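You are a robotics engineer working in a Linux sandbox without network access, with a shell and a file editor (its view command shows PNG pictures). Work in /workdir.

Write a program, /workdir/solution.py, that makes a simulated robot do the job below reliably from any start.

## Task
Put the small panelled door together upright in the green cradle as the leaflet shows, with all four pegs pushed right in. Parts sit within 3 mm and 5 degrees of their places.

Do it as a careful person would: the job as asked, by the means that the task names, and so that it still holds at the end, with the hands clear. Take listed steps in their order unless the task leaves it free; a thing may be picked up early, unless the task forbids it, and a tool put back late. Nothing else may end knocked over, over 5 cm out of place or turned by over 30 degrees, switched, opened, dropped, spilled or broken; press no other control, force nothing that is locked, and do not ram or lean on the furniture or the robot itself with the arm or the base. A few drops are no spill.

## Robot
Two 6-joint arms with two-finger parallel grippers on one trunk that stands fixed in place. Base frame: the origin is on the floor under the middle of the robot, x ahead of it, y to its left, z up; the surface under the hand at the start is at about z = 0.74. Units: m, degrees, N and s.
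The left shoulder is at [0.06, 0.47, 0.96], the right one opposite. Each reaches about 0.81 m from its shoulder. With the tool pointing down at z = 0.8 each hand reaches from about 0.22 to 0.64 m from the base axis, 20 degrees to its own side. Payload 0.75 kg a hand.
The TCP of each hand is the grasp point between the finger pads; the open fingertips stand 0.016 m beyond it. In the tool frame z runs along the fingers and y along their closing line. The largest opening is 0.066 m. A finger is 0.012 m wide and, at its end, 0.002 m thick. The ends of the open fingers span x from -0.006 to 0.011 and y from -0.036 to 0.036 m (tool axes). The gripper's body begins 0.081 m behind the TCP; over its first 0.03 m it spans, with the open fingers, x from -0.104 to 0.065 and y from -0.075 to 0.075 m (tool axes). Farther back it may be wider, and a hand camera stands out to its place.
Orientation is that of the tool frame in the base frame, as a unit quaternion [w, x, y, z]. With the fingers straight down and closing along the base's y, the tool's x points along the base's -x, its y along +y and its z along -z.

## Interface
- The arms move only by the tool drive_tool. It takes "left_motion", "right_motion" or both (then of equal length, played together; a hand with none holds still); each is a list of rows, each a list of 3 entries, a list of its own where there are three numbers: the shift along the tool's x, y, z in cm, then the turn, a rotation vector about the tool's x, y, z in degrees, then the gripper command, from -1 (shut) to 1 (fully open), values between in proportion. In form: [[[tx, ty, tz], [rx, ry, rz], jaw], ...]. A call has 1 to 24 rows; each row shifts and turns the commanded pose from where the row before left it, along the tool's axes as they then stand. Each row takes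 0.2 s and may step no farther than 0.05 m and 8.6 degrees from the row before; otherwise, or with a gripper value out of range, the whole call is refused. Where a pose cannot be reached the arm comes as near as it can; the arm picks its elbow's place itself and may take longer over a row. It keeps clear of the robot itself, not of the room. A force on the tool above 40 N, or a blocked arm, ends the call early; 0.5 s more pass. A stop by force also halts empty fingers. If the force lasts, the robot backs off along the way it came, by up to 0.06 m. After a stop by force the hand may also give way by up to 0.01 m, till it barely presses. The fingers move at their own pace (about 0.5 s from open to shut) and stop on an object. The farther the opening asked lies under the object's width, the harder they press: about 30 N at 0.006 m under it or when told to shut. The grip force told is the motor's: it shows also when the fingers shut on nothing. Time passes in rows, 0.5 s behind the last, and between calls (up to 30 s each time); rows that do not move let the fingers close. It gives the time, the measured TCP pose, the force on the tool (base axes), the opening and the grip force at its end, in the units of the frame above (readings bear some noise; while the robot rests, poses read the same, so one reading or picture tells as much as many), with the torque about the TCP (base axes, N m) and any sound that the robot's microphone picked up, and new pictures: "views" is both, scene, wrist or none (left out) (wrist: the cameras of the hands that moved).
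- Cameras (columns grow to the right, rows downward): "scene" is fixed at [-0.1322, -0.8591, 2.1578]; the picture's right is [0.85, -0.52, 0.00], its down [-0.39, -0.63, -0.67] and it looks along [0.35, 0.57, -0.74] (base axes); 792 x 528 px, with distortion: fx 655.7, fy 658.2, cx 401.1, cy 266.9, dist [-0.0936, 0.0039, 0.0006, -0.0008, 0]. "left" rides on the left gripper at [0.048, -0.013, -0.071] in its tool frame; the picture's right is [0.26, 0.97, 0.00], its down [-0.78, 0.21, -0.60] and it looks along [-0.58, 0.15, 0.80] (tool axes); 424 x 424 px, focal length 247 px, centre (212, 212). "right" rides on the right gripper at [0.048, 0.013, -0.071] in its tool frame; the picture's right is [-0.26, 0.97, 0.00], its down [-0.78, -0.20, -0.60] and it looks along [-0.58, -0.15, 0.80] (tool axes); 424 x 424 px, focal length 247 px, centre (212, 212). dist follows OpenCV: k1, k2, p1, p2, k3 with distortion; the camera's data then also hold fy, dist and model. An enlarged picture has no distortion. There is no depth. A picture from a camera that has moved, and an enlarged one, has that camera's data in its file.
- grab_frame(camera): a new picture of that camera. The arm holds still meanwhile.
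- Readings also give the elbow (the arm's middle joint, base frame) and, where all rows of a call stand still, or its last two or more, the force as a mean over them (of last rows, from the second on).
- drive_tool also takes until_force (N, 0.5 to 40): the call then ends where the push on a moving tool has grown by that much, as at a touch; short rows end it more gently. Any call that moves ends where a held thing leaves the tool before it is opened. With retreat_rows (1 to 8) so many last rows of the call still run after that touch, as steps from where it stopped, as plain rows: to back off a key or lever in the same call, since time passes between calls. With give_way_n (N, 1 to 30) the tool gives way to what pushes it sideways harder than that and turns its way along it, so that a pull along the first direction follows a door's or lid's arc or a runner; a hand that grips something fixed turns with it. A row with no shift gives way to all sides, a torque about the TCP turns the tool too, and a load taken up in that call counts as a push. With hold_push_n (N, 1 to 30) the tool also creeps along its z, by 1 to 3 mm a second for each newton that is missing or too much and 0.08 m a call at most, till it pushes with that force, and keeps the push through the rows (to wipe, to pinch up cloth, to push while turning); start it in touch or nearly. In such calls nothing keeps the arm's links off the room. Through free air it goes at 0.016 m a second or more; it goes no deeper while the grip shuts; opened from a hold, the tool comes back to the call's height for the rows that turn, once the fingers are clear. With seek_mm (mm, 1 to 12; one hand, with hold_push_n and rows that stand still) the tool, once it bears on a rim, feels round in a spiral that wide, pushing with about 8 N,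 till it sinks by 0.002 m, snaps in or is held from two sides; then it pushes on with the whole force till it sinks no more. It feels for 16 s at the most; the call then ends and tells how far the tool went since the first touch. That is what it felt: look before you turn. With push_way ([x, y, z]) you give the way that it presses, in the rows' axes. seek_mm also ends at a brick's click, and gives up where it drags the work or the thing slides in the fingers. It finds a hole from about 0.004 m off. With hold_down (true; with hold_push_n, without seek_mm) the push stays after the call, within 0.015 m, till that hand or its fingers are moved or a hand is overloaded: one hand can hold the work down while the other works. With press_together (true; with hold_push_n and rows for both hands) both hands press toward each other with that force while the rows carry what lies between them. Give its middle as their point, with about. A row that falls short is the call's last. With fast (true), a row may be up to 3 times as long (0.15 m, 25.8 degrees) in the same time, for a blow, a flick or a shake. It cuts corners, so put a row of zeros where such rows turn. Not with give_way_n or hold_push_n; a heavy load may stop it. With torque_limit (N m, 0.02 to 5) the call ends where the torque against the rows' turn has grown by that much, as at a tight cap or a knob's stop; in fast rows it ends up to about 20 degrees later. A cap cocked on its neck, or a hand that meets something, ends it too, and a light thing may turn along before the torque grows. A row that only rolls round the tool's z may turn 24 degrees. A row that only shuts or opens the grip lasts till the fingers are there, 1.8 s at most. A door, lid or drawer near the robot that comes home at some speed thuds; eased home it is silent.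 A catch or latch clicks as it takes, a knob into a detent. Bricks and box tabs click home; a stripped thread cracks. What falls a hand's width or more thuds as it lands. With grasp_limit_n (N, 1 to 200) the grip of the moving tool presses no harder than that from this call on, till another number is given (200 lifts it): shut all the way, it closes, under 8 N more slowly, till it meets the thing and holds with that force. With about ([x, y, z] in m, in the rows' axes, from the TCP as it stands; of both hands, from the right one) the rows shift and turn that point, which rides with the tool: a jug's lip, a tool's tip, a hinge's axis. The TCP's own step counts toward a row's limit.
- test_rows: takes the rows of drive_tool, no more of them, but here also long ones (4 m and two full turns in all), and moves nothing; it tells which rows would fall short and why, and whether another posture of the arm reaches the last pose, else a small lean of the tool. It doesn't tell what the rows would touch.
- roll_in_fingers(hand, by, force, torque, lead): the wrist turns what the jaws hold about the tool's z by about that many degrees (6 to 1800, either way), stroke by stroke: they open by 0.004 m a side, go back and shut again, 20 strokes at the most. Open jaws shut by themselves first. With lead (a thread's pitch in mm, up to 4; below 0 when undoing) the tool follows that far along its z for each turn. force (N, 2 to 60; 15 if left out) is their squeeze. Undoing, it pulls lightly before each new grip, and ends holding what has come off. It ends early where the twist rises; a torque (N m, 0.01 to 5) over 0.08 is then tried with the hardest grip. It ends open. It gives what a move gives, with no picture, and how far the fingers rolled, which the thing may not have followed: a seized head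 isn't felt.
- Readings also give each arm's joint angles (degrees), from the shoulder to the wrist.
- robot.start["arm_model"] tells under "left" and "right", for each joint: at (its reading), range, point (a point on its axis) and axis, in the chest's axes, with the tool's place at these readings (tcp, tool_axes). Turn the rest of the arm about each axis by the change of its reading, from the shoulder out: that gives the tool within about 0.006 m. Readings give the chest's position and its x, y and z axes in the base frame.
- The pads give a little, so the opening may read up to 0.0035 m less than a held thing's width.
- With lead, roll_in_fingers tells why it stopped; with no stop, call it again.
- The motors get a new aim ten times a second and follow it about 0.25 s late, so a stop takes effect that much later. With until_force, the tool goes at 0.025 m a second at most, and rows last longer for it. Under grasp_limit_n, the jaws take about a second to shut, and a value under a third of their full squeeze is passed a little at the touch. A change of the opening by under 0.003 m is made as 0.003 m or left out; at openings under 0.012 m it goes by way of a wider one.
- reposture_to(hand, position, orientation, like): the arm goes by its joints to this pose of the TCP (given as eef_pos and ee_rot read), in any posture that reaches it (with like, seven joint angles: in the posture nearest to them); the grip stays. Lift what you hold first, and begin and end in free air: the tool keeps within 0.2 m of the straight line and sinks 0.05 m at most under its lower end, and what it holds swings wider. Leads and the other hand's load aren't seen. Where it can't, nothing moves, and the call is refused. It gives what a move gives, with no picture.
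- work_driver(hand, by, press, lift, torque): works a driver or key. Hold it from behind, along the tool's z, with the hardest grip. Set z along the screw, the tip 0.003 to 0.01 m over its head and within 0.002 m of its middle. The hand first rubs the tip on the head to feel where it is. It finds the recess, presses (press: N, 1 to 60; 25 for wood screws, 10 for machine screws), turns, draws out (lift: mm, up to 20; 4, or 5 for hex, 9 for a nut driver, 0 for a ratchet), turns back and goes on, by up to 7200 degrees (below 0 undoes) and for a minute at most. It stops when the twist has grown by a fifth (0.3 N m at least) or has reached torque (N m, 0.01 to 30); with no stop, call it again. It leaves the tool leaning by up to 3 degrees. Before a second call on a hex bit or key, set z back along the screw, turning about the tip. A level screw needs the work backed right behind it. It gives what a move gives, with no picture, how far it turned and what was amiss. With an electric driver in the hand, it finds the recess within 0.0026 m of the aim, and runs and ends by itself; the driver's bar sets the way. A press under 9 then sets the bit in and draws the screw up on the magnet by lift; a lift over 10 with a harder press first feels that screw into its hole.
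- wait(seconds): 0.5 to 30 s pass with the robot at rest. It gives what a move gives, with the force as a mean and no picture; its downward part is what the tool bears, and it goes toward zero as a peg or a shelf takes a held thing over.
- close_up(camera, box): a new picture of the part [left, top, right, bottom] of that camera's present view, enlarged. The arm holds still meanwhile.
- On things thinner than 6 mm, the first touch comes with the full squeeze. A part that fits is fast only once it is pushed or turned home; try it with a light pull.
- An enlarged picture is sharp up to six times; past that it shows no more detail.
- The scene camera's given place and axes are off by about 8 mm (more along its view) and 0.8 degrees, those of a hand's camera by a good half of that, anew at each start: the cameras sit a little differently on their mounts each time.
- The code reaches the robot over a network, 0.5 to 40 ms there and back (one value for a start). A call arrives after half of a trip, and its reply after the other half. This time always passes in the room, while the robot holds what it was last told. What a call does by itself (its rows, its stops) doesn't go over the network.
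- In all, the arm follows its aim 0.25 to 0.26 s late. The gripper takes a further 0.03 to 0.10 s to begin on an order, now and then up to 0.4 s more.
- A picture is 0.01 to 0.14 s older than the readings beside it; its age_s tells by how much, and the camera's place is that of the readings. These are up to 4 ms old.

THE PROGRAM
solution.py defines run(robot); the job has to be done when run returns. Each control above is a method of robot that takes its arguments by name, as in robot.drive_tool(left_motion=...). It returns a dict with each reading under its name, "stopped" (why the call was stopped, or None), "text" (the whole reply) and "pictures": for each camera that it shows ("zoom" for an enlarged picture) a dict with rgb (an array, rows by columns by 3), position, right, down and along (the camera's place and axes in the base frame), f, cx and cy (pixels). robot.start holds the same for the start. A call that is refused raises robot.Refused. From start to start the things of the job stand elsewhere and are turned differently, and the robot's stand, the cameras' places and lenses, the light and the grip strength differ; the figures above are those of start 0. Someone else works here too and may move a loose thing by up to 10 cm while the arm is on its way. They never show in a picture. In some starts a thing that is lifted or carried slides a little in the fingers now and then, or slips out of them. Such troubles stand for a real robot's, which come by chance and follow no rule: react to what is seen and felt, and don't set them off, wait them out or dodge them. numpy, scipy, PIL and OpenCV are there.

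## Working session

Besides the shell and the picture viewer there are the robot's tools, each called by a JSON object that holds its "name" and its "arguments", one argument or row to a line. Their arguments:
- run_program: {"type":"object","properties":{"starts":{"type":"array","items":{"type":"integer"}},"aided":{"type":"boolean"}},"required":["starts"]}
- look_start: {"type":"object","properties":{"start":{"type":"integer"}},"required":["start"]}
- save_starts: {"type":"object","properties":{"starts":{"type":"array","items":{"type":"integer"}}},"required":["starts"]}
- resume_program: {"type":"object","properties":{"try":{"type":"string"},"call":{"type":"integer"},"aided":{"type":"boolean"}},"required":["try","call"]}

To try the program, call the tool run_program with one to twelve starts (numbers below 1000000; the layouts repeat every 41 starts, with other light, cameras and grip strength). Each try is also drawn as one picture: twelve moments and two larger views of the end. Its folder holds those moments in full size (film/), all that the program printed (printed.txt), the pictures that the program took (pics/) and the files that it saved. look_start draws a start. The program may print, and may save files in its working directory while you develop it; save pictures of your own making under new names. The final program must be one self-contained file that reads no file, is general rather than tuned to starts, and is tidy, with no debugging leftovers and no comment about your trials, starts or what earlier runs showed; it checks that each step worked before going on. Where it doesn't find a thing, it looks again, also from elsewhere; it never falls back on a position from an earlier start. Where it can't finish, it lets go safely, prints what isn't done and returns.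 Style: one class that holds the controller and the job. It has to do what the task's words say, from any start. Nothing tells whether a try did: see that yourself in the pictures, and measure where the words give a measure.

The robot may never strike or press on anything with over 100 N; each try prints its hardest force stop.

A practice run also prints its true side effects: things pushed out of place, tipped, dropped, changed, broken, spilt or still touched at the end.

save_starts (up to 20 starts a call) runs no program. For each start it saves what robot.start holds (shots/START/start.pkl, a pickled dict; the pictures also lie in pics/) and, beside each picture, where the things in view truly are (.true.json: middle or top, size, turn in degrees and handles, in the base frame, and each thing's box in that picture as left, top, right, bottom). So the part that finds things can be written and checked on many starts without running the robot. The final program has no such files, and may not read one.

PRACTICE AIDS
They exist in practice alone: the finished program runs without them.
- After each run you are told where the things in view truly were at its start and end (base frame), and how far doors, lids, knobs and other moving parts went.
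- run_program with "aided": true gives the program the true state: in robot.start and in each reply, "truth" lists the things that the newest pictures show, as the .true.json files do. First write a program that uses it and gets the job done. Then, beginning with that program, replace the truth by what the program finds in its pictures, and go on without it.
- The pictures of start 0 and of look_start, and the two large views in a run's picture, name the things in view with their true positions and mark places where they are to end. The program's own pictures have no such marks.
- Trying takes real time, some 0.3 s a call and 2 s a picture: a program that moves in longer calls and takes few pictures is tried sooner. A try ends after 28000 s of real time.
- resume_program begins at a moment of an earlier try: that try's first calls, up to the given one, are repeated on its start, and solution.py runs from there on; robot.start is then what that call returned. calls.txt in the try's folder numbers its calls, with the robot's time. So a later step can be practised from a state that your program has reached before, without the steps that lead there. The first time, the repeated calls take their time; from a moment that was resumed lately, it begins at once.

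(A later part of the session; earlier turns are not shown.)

{"name": "run_program", "arguments": {
  "starts": [3,7,14,15,16,17,18,19,45,46],
  "aided": true
}}

```text
start 3: the program did not end by itself; ended at 395 s after 167 calls; force stops 0; side effects: none; picture: runs/028_start3/film.png
truly, at the start (base frame, m): wide bottom rail middle [0.42, 0.02, 0.781], turned -90.0 degrees; narrow top rail middle [0.355, 0.02, 0.777], turned -90.0 degrees; oak stile middle [0.56, 0.37, 0.864], turned -90.0 degrees; oak stile middle [0.56, 0.295, 0.864], turned -90.0 degrees; oak muntin middle [0.56, 0.225, 0.832], turned -90.0 degrees; walnut panel middle [0.49, -0.205, 0.833], turned -90.0 degrees; maple panel middle [0.49, -0.295, 0.833], turned -90.0 degrees; maple panel middle [0.57, -0.205, 0.833], turned -90.0 degrees; walnut panel middle [0.57, -0.295, 0.833], turned -90.0 degrees; walnut peg middle [0.43, 0.355, 0.775], turned -90.0 degrees; walnut peg middle [0.43, 0.305, 0.775], turned -90.0 degrees; walnut peg middle [0.43, 0.255, 0.775], turned -90.0 degrees; walnut peg middle [0.43, 0.205, 0.775], turned -90.0 degrees; door cradle middle [0.52, 0.02, 0.797], turned -90.0 degrees; panelled door kit board middle [0.47, 0.02, 0.767], turned -90.0 degrees
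truly, at the end (base frame, m): wide bottom rail middle [0.52, 0.02, 0.817], turned -90.0 degrees; narrow top rail middle [0.355, 0.02, 0.777], turned -90.0 degrees; oak stile middle [0.52, -0.087, 0.9], turned 90.0 degrees; oak stile middle [0.519, 0.127, 0.9], turned -89.0 degrees; oak muntin middle [0.56, 0.225, 0.832], turned -90.0 degrees; walnut panel middle [0.49, -0.205, 0.833], turned -90.0 degrees; maple panel middle [0.49, -0.295, 0.833], turned -90.0 degrees; maple panel middle [0.57, -0.205, 0.833], turned -90.0 degrees; walnut panel middle [0.57, -0.295, 0.833], turned -90.0 degrees; walnut peg middle [0.43, 0.355, 0.775], turned -90.0 degrees; walnut peg middle [0.43, 0.305, 0.775], turned -90.0 degrees; walnut peg middle [0.43, 0.255, 0.775], turned -90.0 degrees; walnut peg middle [0.43, 0.205, 0.775], turned -90.0 degrees; door cradle middle [0.52, 0.02, 0.797], turned -90.0 degrees; panelled door kit board middle [0.47, 0.02, 0.767], turned -90.0 degrees; panelled door leaflet middle [0.788, 0.031, 0.873], turned -96.0 degrees

start 7: the program ran to its end; ended at 1876 s after 865 calls; force stops 0; side effects: none; picture: runs/028_start7/film.png
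truly, at the start (base frame, m): wide bottom rail middle [0.42, 0.02, 0.781], turned -90.0 degrees; narrow top rail middle [0.355, 0.02, 0.777], turned -90.0 degrees; oak stile middle [0.56, 0.37, 0.864], turned -90.0 degrees; oak stile middle [0.56, 0.295, 0.864], turned -90.0 degrees; oak muntin middle [0.56, 0.225, 0.832], turned -90.0 degrees; walnut panel middle [0.49, -0.205, 0.833], turned -90.0 degrees; maple panel middle [0.49, -0.295, 0.833], turned -90.0 degrees; maple panel middle [0.57, -0.205, 0.833], turned -90.0 degrees; walnut panel middle [0.57, -0.295, 0.833], turned -90.0 degrees; walnut peg middle [0.43, 0.355, 0.775], turned -90.0 degrees; walnut peg middle [0.43, 0.305, 0.775], turned -90.0 degrees; walnut peg middle [0.43, 0.255, 0.775], turned -90.0 degrees; walnut peg middle [0.43, 0.205, 0.775], turned -90.0 degrees; door cradle middle [0.52, 0.02, 0.797], turned -90.0 degrees; panelled door kit board middle [0.47, 0.02, 0.767], turned -90.0 degrees
truly, at the end (base frame, m): wide bottom rail middle [0.521, 0.019, 0.817], turned -90.0 degrees; narrow top rail middle [0.521, 0.019, 0.987], turned -90.0 degrees; oak stile middle [0.521, -0.088, 0.9], turned 90.0 degrees; oak stile middle [0.521, 0.126, 0.9], turned -90.0 degrees; oak muntin middle [0.521, 0.019, 0.904], turned -90.0 degrees; walnut panel middle [0.521, -0.056, 0.904], turned -90.0 degrees; maple panel middle [0.521, -0.011, 0.904], turned -90.0 degrees; maple panel middle [0.521, 0.049, 0.904], turned -90.0 degrees; walnut panel middle [0.521, 0.094, 0.904], turned -90.0 degrees; walnut peg middle [0.514, 0.126, 0.987], turned 73.0 degrees; walnut peg middle [0.514, -0.088, 0.987], turned -73.0 degrees; walnut peg middle [0.513, 0.126, 0.817], turned -85.0 degrees; walnut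 peg middle [0.514, -0.087, 0.817], turned 91.0 degrees; oak drawer pull middle [0.405, -0.69, 0.754], turned 87.0 degrees
top rail: the top rail is not in its place
The door is together and pegged.

start 14: the program ran to its end; ended at 1641 s after 770 calls; force stops 4, the hardest at 40 N; side effects: none; picture: runs/028_start14/film.png
truly, at the start (base frame, m): wide bottom rail middle [0.37, 0.02, 0.781], turned -90.0 degrees; narrow top rail middle [0.305, 0.02, 0.777], turned -90.0 degrees; oak stile middle [0.51, 0.37, 0.864], turned -90.0 degrees; oak stile middle [0.51, 0.295, 0.864], turned -90.0 degrees; oak muntin middle [0.51, 0.225, 0.832], turned -90.0 degrees; walnut panel middle [0.44, -0.205, 0.833], turned -90.0 degrees; maple panel middle [0.44, -0.295, 0.833], turned -90.0 degrees; maple panel middle [0.52, -0.205, 0.833], turned -90.0 degrees; walnut panel middle [0.52, -0.295, 0.833], turned -90.0 degrees; walnut peg middle [0.38, 0.355, 0.775], turned -90.0 degrees; walnut peg middle [0.38, 0.305, 0.775], turned -90.0 degrees; walnut peg middle [0.38, 0.255, 0.775], turned -90.0 degrees; walnut peg middle [0.38, 0.205, 0.775], turned -90.0 degrees; door cradle middle [0.47, 0.02, 0.797], turned -90.0 degrees; panelled door kit board middle [0.42, 0.02, 0.767], turned -90.0 degrees; panelled door leaflet middle [0.721, 0.023, 0.873], turned -86.0 degrees
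truly, at the end (base frame, m): wide bottom rail middle [0.471, 0.018, 0.817], turned -90.0 degrees; narrow top rail middle [0.471, 0.018, 0.987], turned -90.0 degrees; oak stile middle [0.471, -0.089, 0.9], turned 90.0 degrees; oak stile middle [0.47, 0.125, 0.9], turned -90.0 degrees; oak muntin middle [0.471, 0.017, 0.904], turned -89.0 degrees; walnut panel middle [0.471, -0.058, 0.904], turned -89.0 degrees; maple panel middle [0.471, -0.012, 0.904], turned -90.0 degrees; maple panel middle [0.471, 0.047, 0.904], turned -90.0 degrees; walnut panel middle [0.471, 0.093, 0.904], turned -90.0 degrees; walnut peg middle [0.463, 0.125, 0.987], turned 73.0 degrees; walnut peg middle [0.464, -0.089, 0.987], turned 47.0 degrees; walnut peg middle [0.463, 0.125, 0.817], turned 96.0 degrees; walnut peg middle [0.464, -0.089, 0.817], turned 94.0 degrees; oak drawer pull middle [0.355, -0.69, 0.754], turned 87.0 degrees; walnut candle block middle [0.435, -0.7, 0.754], turned 98.0 degrees
right stile: the stile did not settle in its place
right lower peg: the peg sticks in its joint
The door is together and pegged.

start 15: the program ran to its end; ended at 1679 s after 821 calls; force stops 0; side effects: none; picture: runs/028_start15/film.png
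truly, at the start (base frame, m): wide bottom rail middle [0.37, 0.02, 0.781], turned -90.0 degrees; narrow top rail middle [0.305, 0.02, 0.777], turned -90.0 degrees; oak stile middle [0.51, 0.37, 0.864], turned -90.0 degrees; oak stile middle [0.51, 0.295, 0.864], turned -90.0 degrees; oak muntin middle [0.51, 0.225, 0.832], turned -90.0 degrees; walnut panel middle [0.44, -0.205, 0.833], turned -90.0 degrees; maple panel middle [0.44, -0.295, 0.833], turned -90.0 degrees; maple panel middle [0.52, -0.205, 0.833], turned -90.0 degrees; walnut panel middle [0.52, -0.295, 0.833], turned -90.0 degrees; walnut peg middle [0.38, 0.355, 0.775], turned -90.0 degrees; walnut peg middle [0.38, 0.305, 0.775], turned -90.0 degrees; walnut peg middle [0.38, 0.255, 0.775], turned -90.0 degrees; walnut peg middle [0.38, 0.205, 0.775], turned -90.0 degrees; door cradle middle [0.47, 0.02, 0.797], turned -90.0 degrees; panelled door kit board middle [0.42, 0.02, 0.767], turned -90.0 degrees; panelled door leaflet middle [0.725, 0.095, 0.873], turned -86.0 degrees
truly, at the end (base frame, m): wide bottom rail middle [0.471, 0.019, 0.817], turned -90.0 degrees; narrow top rail middle [0.471, 0.019, 0.987], turned -90.0 degrees; oak stile middle [0.47, -0.088, 0.9], turned 90.0 degrees; oak stile middle [0.471, 0.126, 0.9], turned -90.0 degrees; oak muntin middle [0.471, 0.02, 0.904], turned -90.0 degrees; walnut panel middle [0.471, -0.056, 0.904], turned -90.0 degrees; maple panel middle [0.471, -0.011, 0.904], turned -90.0 degrees; maple panel middle [0.471, 0.049, 0.904], turned -91.0 degrees; walnut panel middle [0.471, 0.094, 0.904], turned -90.0 degrees; walnut peg middle [0.463, 0.126, 0.817], turned -84.0 degrees; walnut peg middle [0.462, -0.088, 0.817], turned 92.0 degrees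; oak drawer pull middle [0.355, -0.69, 0.754], turned 87.0 degrees
right light panel: the panel slid in the fingers
left upper peg: the peg did not settle in its place
The door is together and pegged.

start 16: the program ran to its end; ended at 1919 s after 860 calls; force stops 0; side effects: none; picture: runs/028_start16/film.png
truly, at the start (base frame, m): wide bottom rail middle [0.42, 0.02, 0.781], turned -90.0 degrees; narrow top rail middle [0.355, 0.02, 0.777], turned -90.0 degrees; oak stile middle [0.56, 0.37, 0.864], turned -90.0 degrees; oak stile middle [0.56, 0.295, 0.864], turned -90.0 degrees; oak muntin middle [0.56, 0.225, 0.832], turned -90.0 degrees; walnut panel middle [0.49, -0.205, 0.833], turned -90.0 degrees; maple panel middle [0.49, -0.295, 0.833], turned -90.0 degrees; maple panel middle [0.57, -0.205, 0.833], turned -90.0 degrees; walnut panel middle [0.57, -0.295, 0.833], turned -90.0 degrees; walnut peg middle [0.43, 0.355, 0.775], turned -90.0 degrees; walnut peg middle [0.43, 0.305, 0.775], turned -90.0 degrees; walnut peg middle [0.43, 0.255, 0.775], turned -90.0 degrees; walnut peg middle [0.43, 0.205, 0.775], turned -90.0 degrees; door cradle middle [0.52, 0.02, 0.797], turned -90.0 degrees; panelled door kit board middle [0.47, 0.02, 0.767], turned -90.0 degrees
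truly, at the end (base frame, m): wide bottom rail middle [0.521, 0.019, 0.817], turned -90.0 degrees; narrow top rail middle [0.52, 0.019, 0.987], turned -90.0 degrees; oak stile middle [0.521, -0.087, 0.9], turned 90.0 degrees; oak stile middle [0.52, 0.126, 0.9], turned -90.0 degrees; oak muntin middle [0.521, 0.018, 0.904], turned -90.0 degrees; walnut panel middle [0.521, -0.056, 0.904], turned -90.0 degrees; maple panel middle [0.521, -0.01, 0.904], turned -90.0 degrees; maple panel middle [0.52, 0.049, 0.904], turned -90.0 degrees; walnut panel middle [0.52, 0.094, 0.904], turned -90.0 degrees; walnut peg middle [0.513, 0.126, 0.987], turned 88.0 degrees; walnut peg middle [0.514, -0.087, 0.987], turned -70.0 degrees; walnut peg middle [0.513, 0.127, 0.817], turned -107.0 degrees; walnut peg middle [0.513, -0.088, 0.817], turned 93.0 degrees; oak drawer pull middle [0.405, -0.69, 0.754], turned 87.0 degrees
right stile: the stile did not settle in its place
left light panel: the fingers missed the panel
left light panel: the panel slid in the fingers
top rail: the top rail is not in its place
The door is together and pegged.

start 17: the program ran to its end; ended at 1590 s after 744 calls; force stops 0; side effects: none; picture: runs/028_start17/film.png
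truly, at the start (base frame, m): wide bottom rail middle [0.47, 0.07, 0.781], turned -90.0 degrees; narrow top rail middle [0.405, 0.07, 0.777], turned -90.0 degrees; oak stile middle [0.61, 0.42, 0.864], turned -90.0 degrees; oak stile middle [0.61, 0.345, 0.864], turned -90.0 degrees; oak muntin middle [0.61, 0.275, 0.832], turned -90.0 degrees; walnut panel middle [0.54, -0.155, 0.833], turned -90.0 degrees; maple panel middle [0.54, -0.245, 0.833], turned -90.0 degrees; maple panel middle [0.62, -0.155, 0.833], turned -90.0 degrees; walnut panel middle [0.62, -0.245, 0.833], turned -90.0 degrees; walnut peg middle [0.48, 0.405, 0.775], turned -90.0 degrees; walnut peg middle [0.48, 0.355, 0.775], turned -90.0 degrees; walnut peg middle [0.48, 0.305, 0.775], turned -90.0 degrees; walnut peg middle [0.48, 0.255, 0.775], turned -90.0 degrees; panelled door kit board middle [0.52, 0.07, 0.767], turned -90.0 degrees; door cradle middle [0.57, 0.07, 0.797], turned -90.0 degrees
truly, at the end (base frame, m): wide bottom rail middle [0.571, 0.07, 0.817], turned -90.0 degrees; narrow top rail middle [0.57, 0.07, 0.987], turned -90.0 degrees; oak stile middle [0.571, -0.037, 0.9], turned 90.0 degrees; oak stile middle [0.57, 0.177, 0.9], turned -90.0 degrees; oak muntin middle [0.571, 0.069, 0.904], turned -90.0 degrees; walnut panel middle [0.571, -0.006, 0.904], turned -89.0 degrees; maple panel middle [0.571, 0.04, 0.904], turned -90.0 degrees; maple panel middle [0.571, 0.099, 0.904], turned 90.0 degrees; walnut panel middle [0.57, 0.145, 0.904], turned -90.0 degrees; walnut peg middle [0.563, 0.177, 0.987], turned 85.0 degrees; walnut peg middle [0.564, -0.038, 0.987], turned 64.0 degrees; walnut peg middle [0.563, 0.177, 0.817], turned -86.0 degrees; walnut peg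 middle [0.563, -0.037, 0.817], turned -88.0 degrees; oak drawer pull middle [0.455, -0.64, 0.754], turned 87.0 degrees
right upper peg: the peg did not settle in its place
The door is together and pegged.

start 18: the program ran to its end; ended at 1638 s after 765 calls; force stops 0; side effects: none; picture: runs/028_start18/film.png
truly, at the start (base frame, m): wide bottom rail middle [0.42, 0.02, 0.781], turned -90.0 degrees; narrow top rail middle [0.355, 0.02, 0.777], turned -90.0 degrees; oak stile middle [0.56, 0.37, 0.864], turned -90.0 degrees; oak stile middle [0.56, 0.295, 0.864], turned -90.0 degrees; oak muntin middle [0.56, 0.225, 0.832], turned -90.0 degrees; walnut panel middle [0.49, -0.205, 0.833], turned -90.0 degrees; maple panel middle [0.49, -0.295, 0.833], turned -90.0 degrees; maple panel middle [0.57, -0.205, 0.833], turned -90.0 degrees; walnut panel middle [0.57, -0.295, 0.833], turned -90.0 degrees; walnut peg middle [0.43, 0.355, 0.775], turned -90.0 degrees; walnut peg middle [0.43, 0.305, 0.775], turned -90.0 degrees; walnut peg middle [0.43, 0.255, 0.775], turned -90.0 degrees; walnut peg middle [0.43, 0.205, 0.775], turned -90.0 degrees; door cradle middle [0.52, 0.02, 0.797], turned -90.0 degrees; panelled door kit board middle [0.47, 0.02, 0.767], turned -90.0 degrees
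truly, at the end (base frame, m): wide bottom rail middle [0.521, 0.019, 0.817], turned -90.0 degrees; narrow top rail middle [0.521, 0.019, 0.987], turned -90.0 degrees; oak stile middle [0.521, -0.088, 0.9], turned 90.0 degrees; oak stile middle [0.521, 0.126, 0.9], turned -90.0 degrees; oak muntin middle [0.521, 0.018, 0.904], turned -90.0 degrees; walnut panel middle [0.521, -0.056, 0.904], turned -90.0 degrees; maple panel middle [0.521, -0.011, 0.904], turned -90.0 degrees; maple panel middle [0.521, 0.048, 0.904], turned -90.0 degrees; walnut panel middle [0.521, 0.094, 0.904], turned -90.0 degrees; walnut peg middle [0.514, 0.126, 0.987], turned 73.0 degrees; walnut peg middle [0.514, -0.088, 0.987], turned 53.0 degrees; walnut peg middle [0.514, 0.126, 0.817], turned -86.0 degrees; walnut peg middle [0.513, -0.088, 0.817], turned -86.0 degrees; oak drawer pull middle [0.405, -0.69, 0.754], turned 87.0 degrees
bottom rail: the bottom rail slipped out of the fingers
left light panel: the panel is not in its place
The door is together and pegged.

start 19: the program ran to its end; ended at 1653 s after 788 calls; force stops 0; side effects: none; picture: runs/028_start19/film.png
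truly, at the start (base frame, m): wide bottom rail middle [0.42, 0.02, 0.781], turned -90.0 degrees; narrow top rail middle [0.355, 0.02, 0.777], turned -90.0 degrees; oak stile middle [0.56, 0.37, 0.864], turned -90.0 degrees; oak stile middle [0.56, 0.295, 0.864], turned -90.0 degrees; oak muntin middle [0.56, 0.225, 0.832], turned -90.0 degrees; walnut panel middle [0.49, -0.205, 0.833], turned -90.0 degrees; maple panel middle [0.49, -0.295, 0.833], turned -90.0 degrees; maple panel middle [0.57, -0.205, 0.833], turned -90.0 degrees; walnut panel middle [0.57, -0.295, 0.833], turned -90.0 degrees; walnut peg middle [0.43, 0.355, 0.775], turned -90.0 degrees; walnut peg middle [0.43, 0.305, 0.775], turned -90.0 degrees; walnut peg middle [0.43, 0.255, 0.775], turned -90.0 degrees; walnut peg middle [0.43, 0.205, 0.775], turned -90.0 degrees; door cradle middle [0.52, 0.02, 0.797], turned -90.0 degrees; panelled door kit board middle [0.47, 0.02, 0.767], turned -90.0 degrees
truly, at the end (base frame, m): wide bottom rail middle [0.521, 0.02, 0.817], turned -90.0 degrees; narrow top rail middle [0.52, 0.02, 0.987], turned -90.0 degrees; oak stile middle [0.52, -0.087, 0.9], turned 90.0 degrees; oak stile middle [0.521, 0.127, 0.9], turned -90.0 degrees; oak muntin middle [0.521, 0.019, 0.904], turned -90.0 degrees; walnut panel middle [0.521, -0.056, 0.904], turned -90.0 degrees; maple panel middle [0.521, -0.01, 0.904], turned -90.0 degrees; maple panel middle [0.521, 0.048, 0.904], turned -90.0 degrees; walnut panel middle [0.521, 0.095, 0.904], turned -90.0 degrees; walnut peg middle [0.514, 0.127, 0.987], turned 83.0 degrees; walnut peg middle [0.513, -0.087, 0.987], turned -86.0 degrees; walnut peg middle [0.513, 0.127, 0.817], turned -107.0 degrees; walnut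 peg middle [0.513, -0.087, 0.817], turned 91.0 degrees; oak drawer pull middle [0.405, -0.69, 0.754], turned 87.0 degrees
left light panel: the panel did not settle in its place
left light panel: the panel does not go into its joint
The door is together and pegged.

start 45: the program ran to its end; ended at 1792 s after 843 calls; force stops 0; side effects: none; picture: runs/028_start45/film.png
truly, at the start (base frame, m): wide bottom rail middle [0.42, 0.12, 0.781], turned -90.0 degrees; narrow top rail middle [0.355, 0.12, 0.777], turned -90.0 degrees; oak stile middle [0.56, 0.47, 0.864], turned -90.0 degrees; oak stile middle [0.56, 0.395, 0.864], turned -90.0 degrees; oak muntin middle [0.56, 0.325, 0.832], turned -90.0 degrees; walnut panel middle [0.49, -0.105, 0.833], turned -90.0 degrees; maple panel middle [0.49, -0.195, 0.833], turned -90.0 degrees; maple panel middle [0.57, -0.105, 0.833], turned -90.0 degrees; walnut panel middle [0.57, -0.195, 0.833], turned -90.0 degrees; walnut peg middle [0.43, 0.455, 0.775], turned -90.0 degrees; walnut peg middle [0.43, 0.405, 0.775], turned -90.0 degrees; walnut peg middle [0.43, 0.355, 0.775], turned -90.0 degrees; walnut peg middle [0.43, 0.305, 0.775], turned -90.0 degrees; panelled door kit board middle [0.47, 0.12, 0.767], turned -90.0 degrees; door cradle middle [0.52, 0.12, 0.797], turned -90.0 degrees
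truly, at the end (base frame, m): wide bottom rail middle [0.521, 0.119, 0.817], turned -90.0 degrees; narrow top rail middle [0.521, 0.119, 0.987], turned 90.0 degrees; oak stile middle [0.521, 0.012, 0.9], turned 90.0 degrees; oak stile middle [0.521, 0.226, 0.9], turned -90.0 degrees; oak muntin middle [0.521, 0.118, 0.904], turned -90.0 degrees; walnut panel middle [0.521, 0.044, 0.904], turned -90.0 degrees; maple panel middle [0.521, 0.089, 0.904], turned -90.0 degrees; maple panel middle [0.521, 0.148, 0.904], turned 90.0 degrees; walnut panel middle [0.521, 0.194, 0.904], turned -90.0 degrees; walnut peg middle [0.514, 0.226, 0.987], turned 88.0 degrees; walnut peg middle [0.514, 0.012, 0.987], turned 72.0 degrees; walnut peg middle [0.513, 0.226, 0.817], turned -85.0 degrees; walnut peg middle [0.513, 0.012, 0.817], turned 106.0 degrees; oak drawer pull middle [0.405, -0.59, 0.754], turned 87.0 degrees; walnut candle block middle [0.485, -0.6, 0.754], turned 98.0 degrees
right stile: the stile did not settle in its place
left stile: the stile did not settle in its place
right dark panel: the panel slid in the fingers
right dark panel: the panel did not settle in its place
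top rail: the top rail is the wrong way round
top rail: the top rail lies badly for fitting
The door is together and pegged.

start 46: the program ran to its end; ended at 1485 s after 696 calls; force stops 0; side effects: none; picture: runs/028_start46/film.png
truly, at the start (base frame, m): wide bottom rail middle [0.37, 0.07, 0.781], turned -90.0 degrees; narrow top rail middle [0.305, 0.07, 0.777], turned -90.0 degrees; oak stile middle [0.51, 0.42, 0.864], turned -90.0 degrees; oak stile middle [0.51, 0.345, 0.864], turned -90.0 degrees; oak muntin middle [0.51, 0.275, 0.832], turned -90.0 degrees; walnut panel middle [0.44, -0.155, 0.833], turned -90.0 degrees; maple panel middle [0.44, -0.245, 0.833], turned -90.0 degrees; maple panel middle [0.52, -0.155, 0.833], turned -90.0 degrees; walnut panel middle [0.52, -0.245, 0.833], turned -90.0 degrees; walnut peg middle [0.38, 0.405, 0.775], turned -90.0 degrees; walnut peg middle [0.38, 0.355, 0.775], turned -90.0 degrees; walnut peg middle [0.38, 0.305, 0.775], turned -90.0 degrees; walnut peg middle [0.38, 0.255, 0.775], turned -90.0 degrees; door cradle middle [0.47, 0.07, 0.797], turned -90.0 degrees; panelled door kit board middle [0.42, 0.07, 0.767], turned -90.0 degrees
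truly, at the end (base frame, m): wide bottom rail middle [0.47, 0.07, 0.817], turned -90.0 degrees; narrow top rail middle [0.47, 0.07, 0.987], turned -90.0 degrees; oak stile middle [0.47, -0.037, 0.9], turned 90.0 degrees; oak stile middle [0.47, 0.177, 0.9], turned -90.0 degrees; oak muntin middle [0.47, 0.07, 0.904], turned -90.0 degrees; walnut panel middle [0.47, -0.005, 0.904], turned -90.0 degrees; maple panel middle [0.47, 0.041, 0.904], turned -90.0 degrees; maple panel middle [0.47, 0.1, 0.904], turned 90.0 degrees; walnut panel middle [0.47, 0.145, 0.904], turned -90.0 degrees; walnut peg middle [0.463, 0.177, 0.987], turned 83.0 degrees; walnut peg middle [0.463, -0.037, 0.987], turned -65.0 degrees; walnut peg middle [0.463, 0.178, 0.817], turned -86.0 degrees; walnut peg middle [0.463, -0.037, 0.817], turned 95.0 degrees; oak drawer pull middle [0.355, -0.64, 0.754], turned 87.0 degrees; walnut candle block middle [0.435, -0.65, 0.754], turned 98.0 degrees
The door is together and pegged.
```

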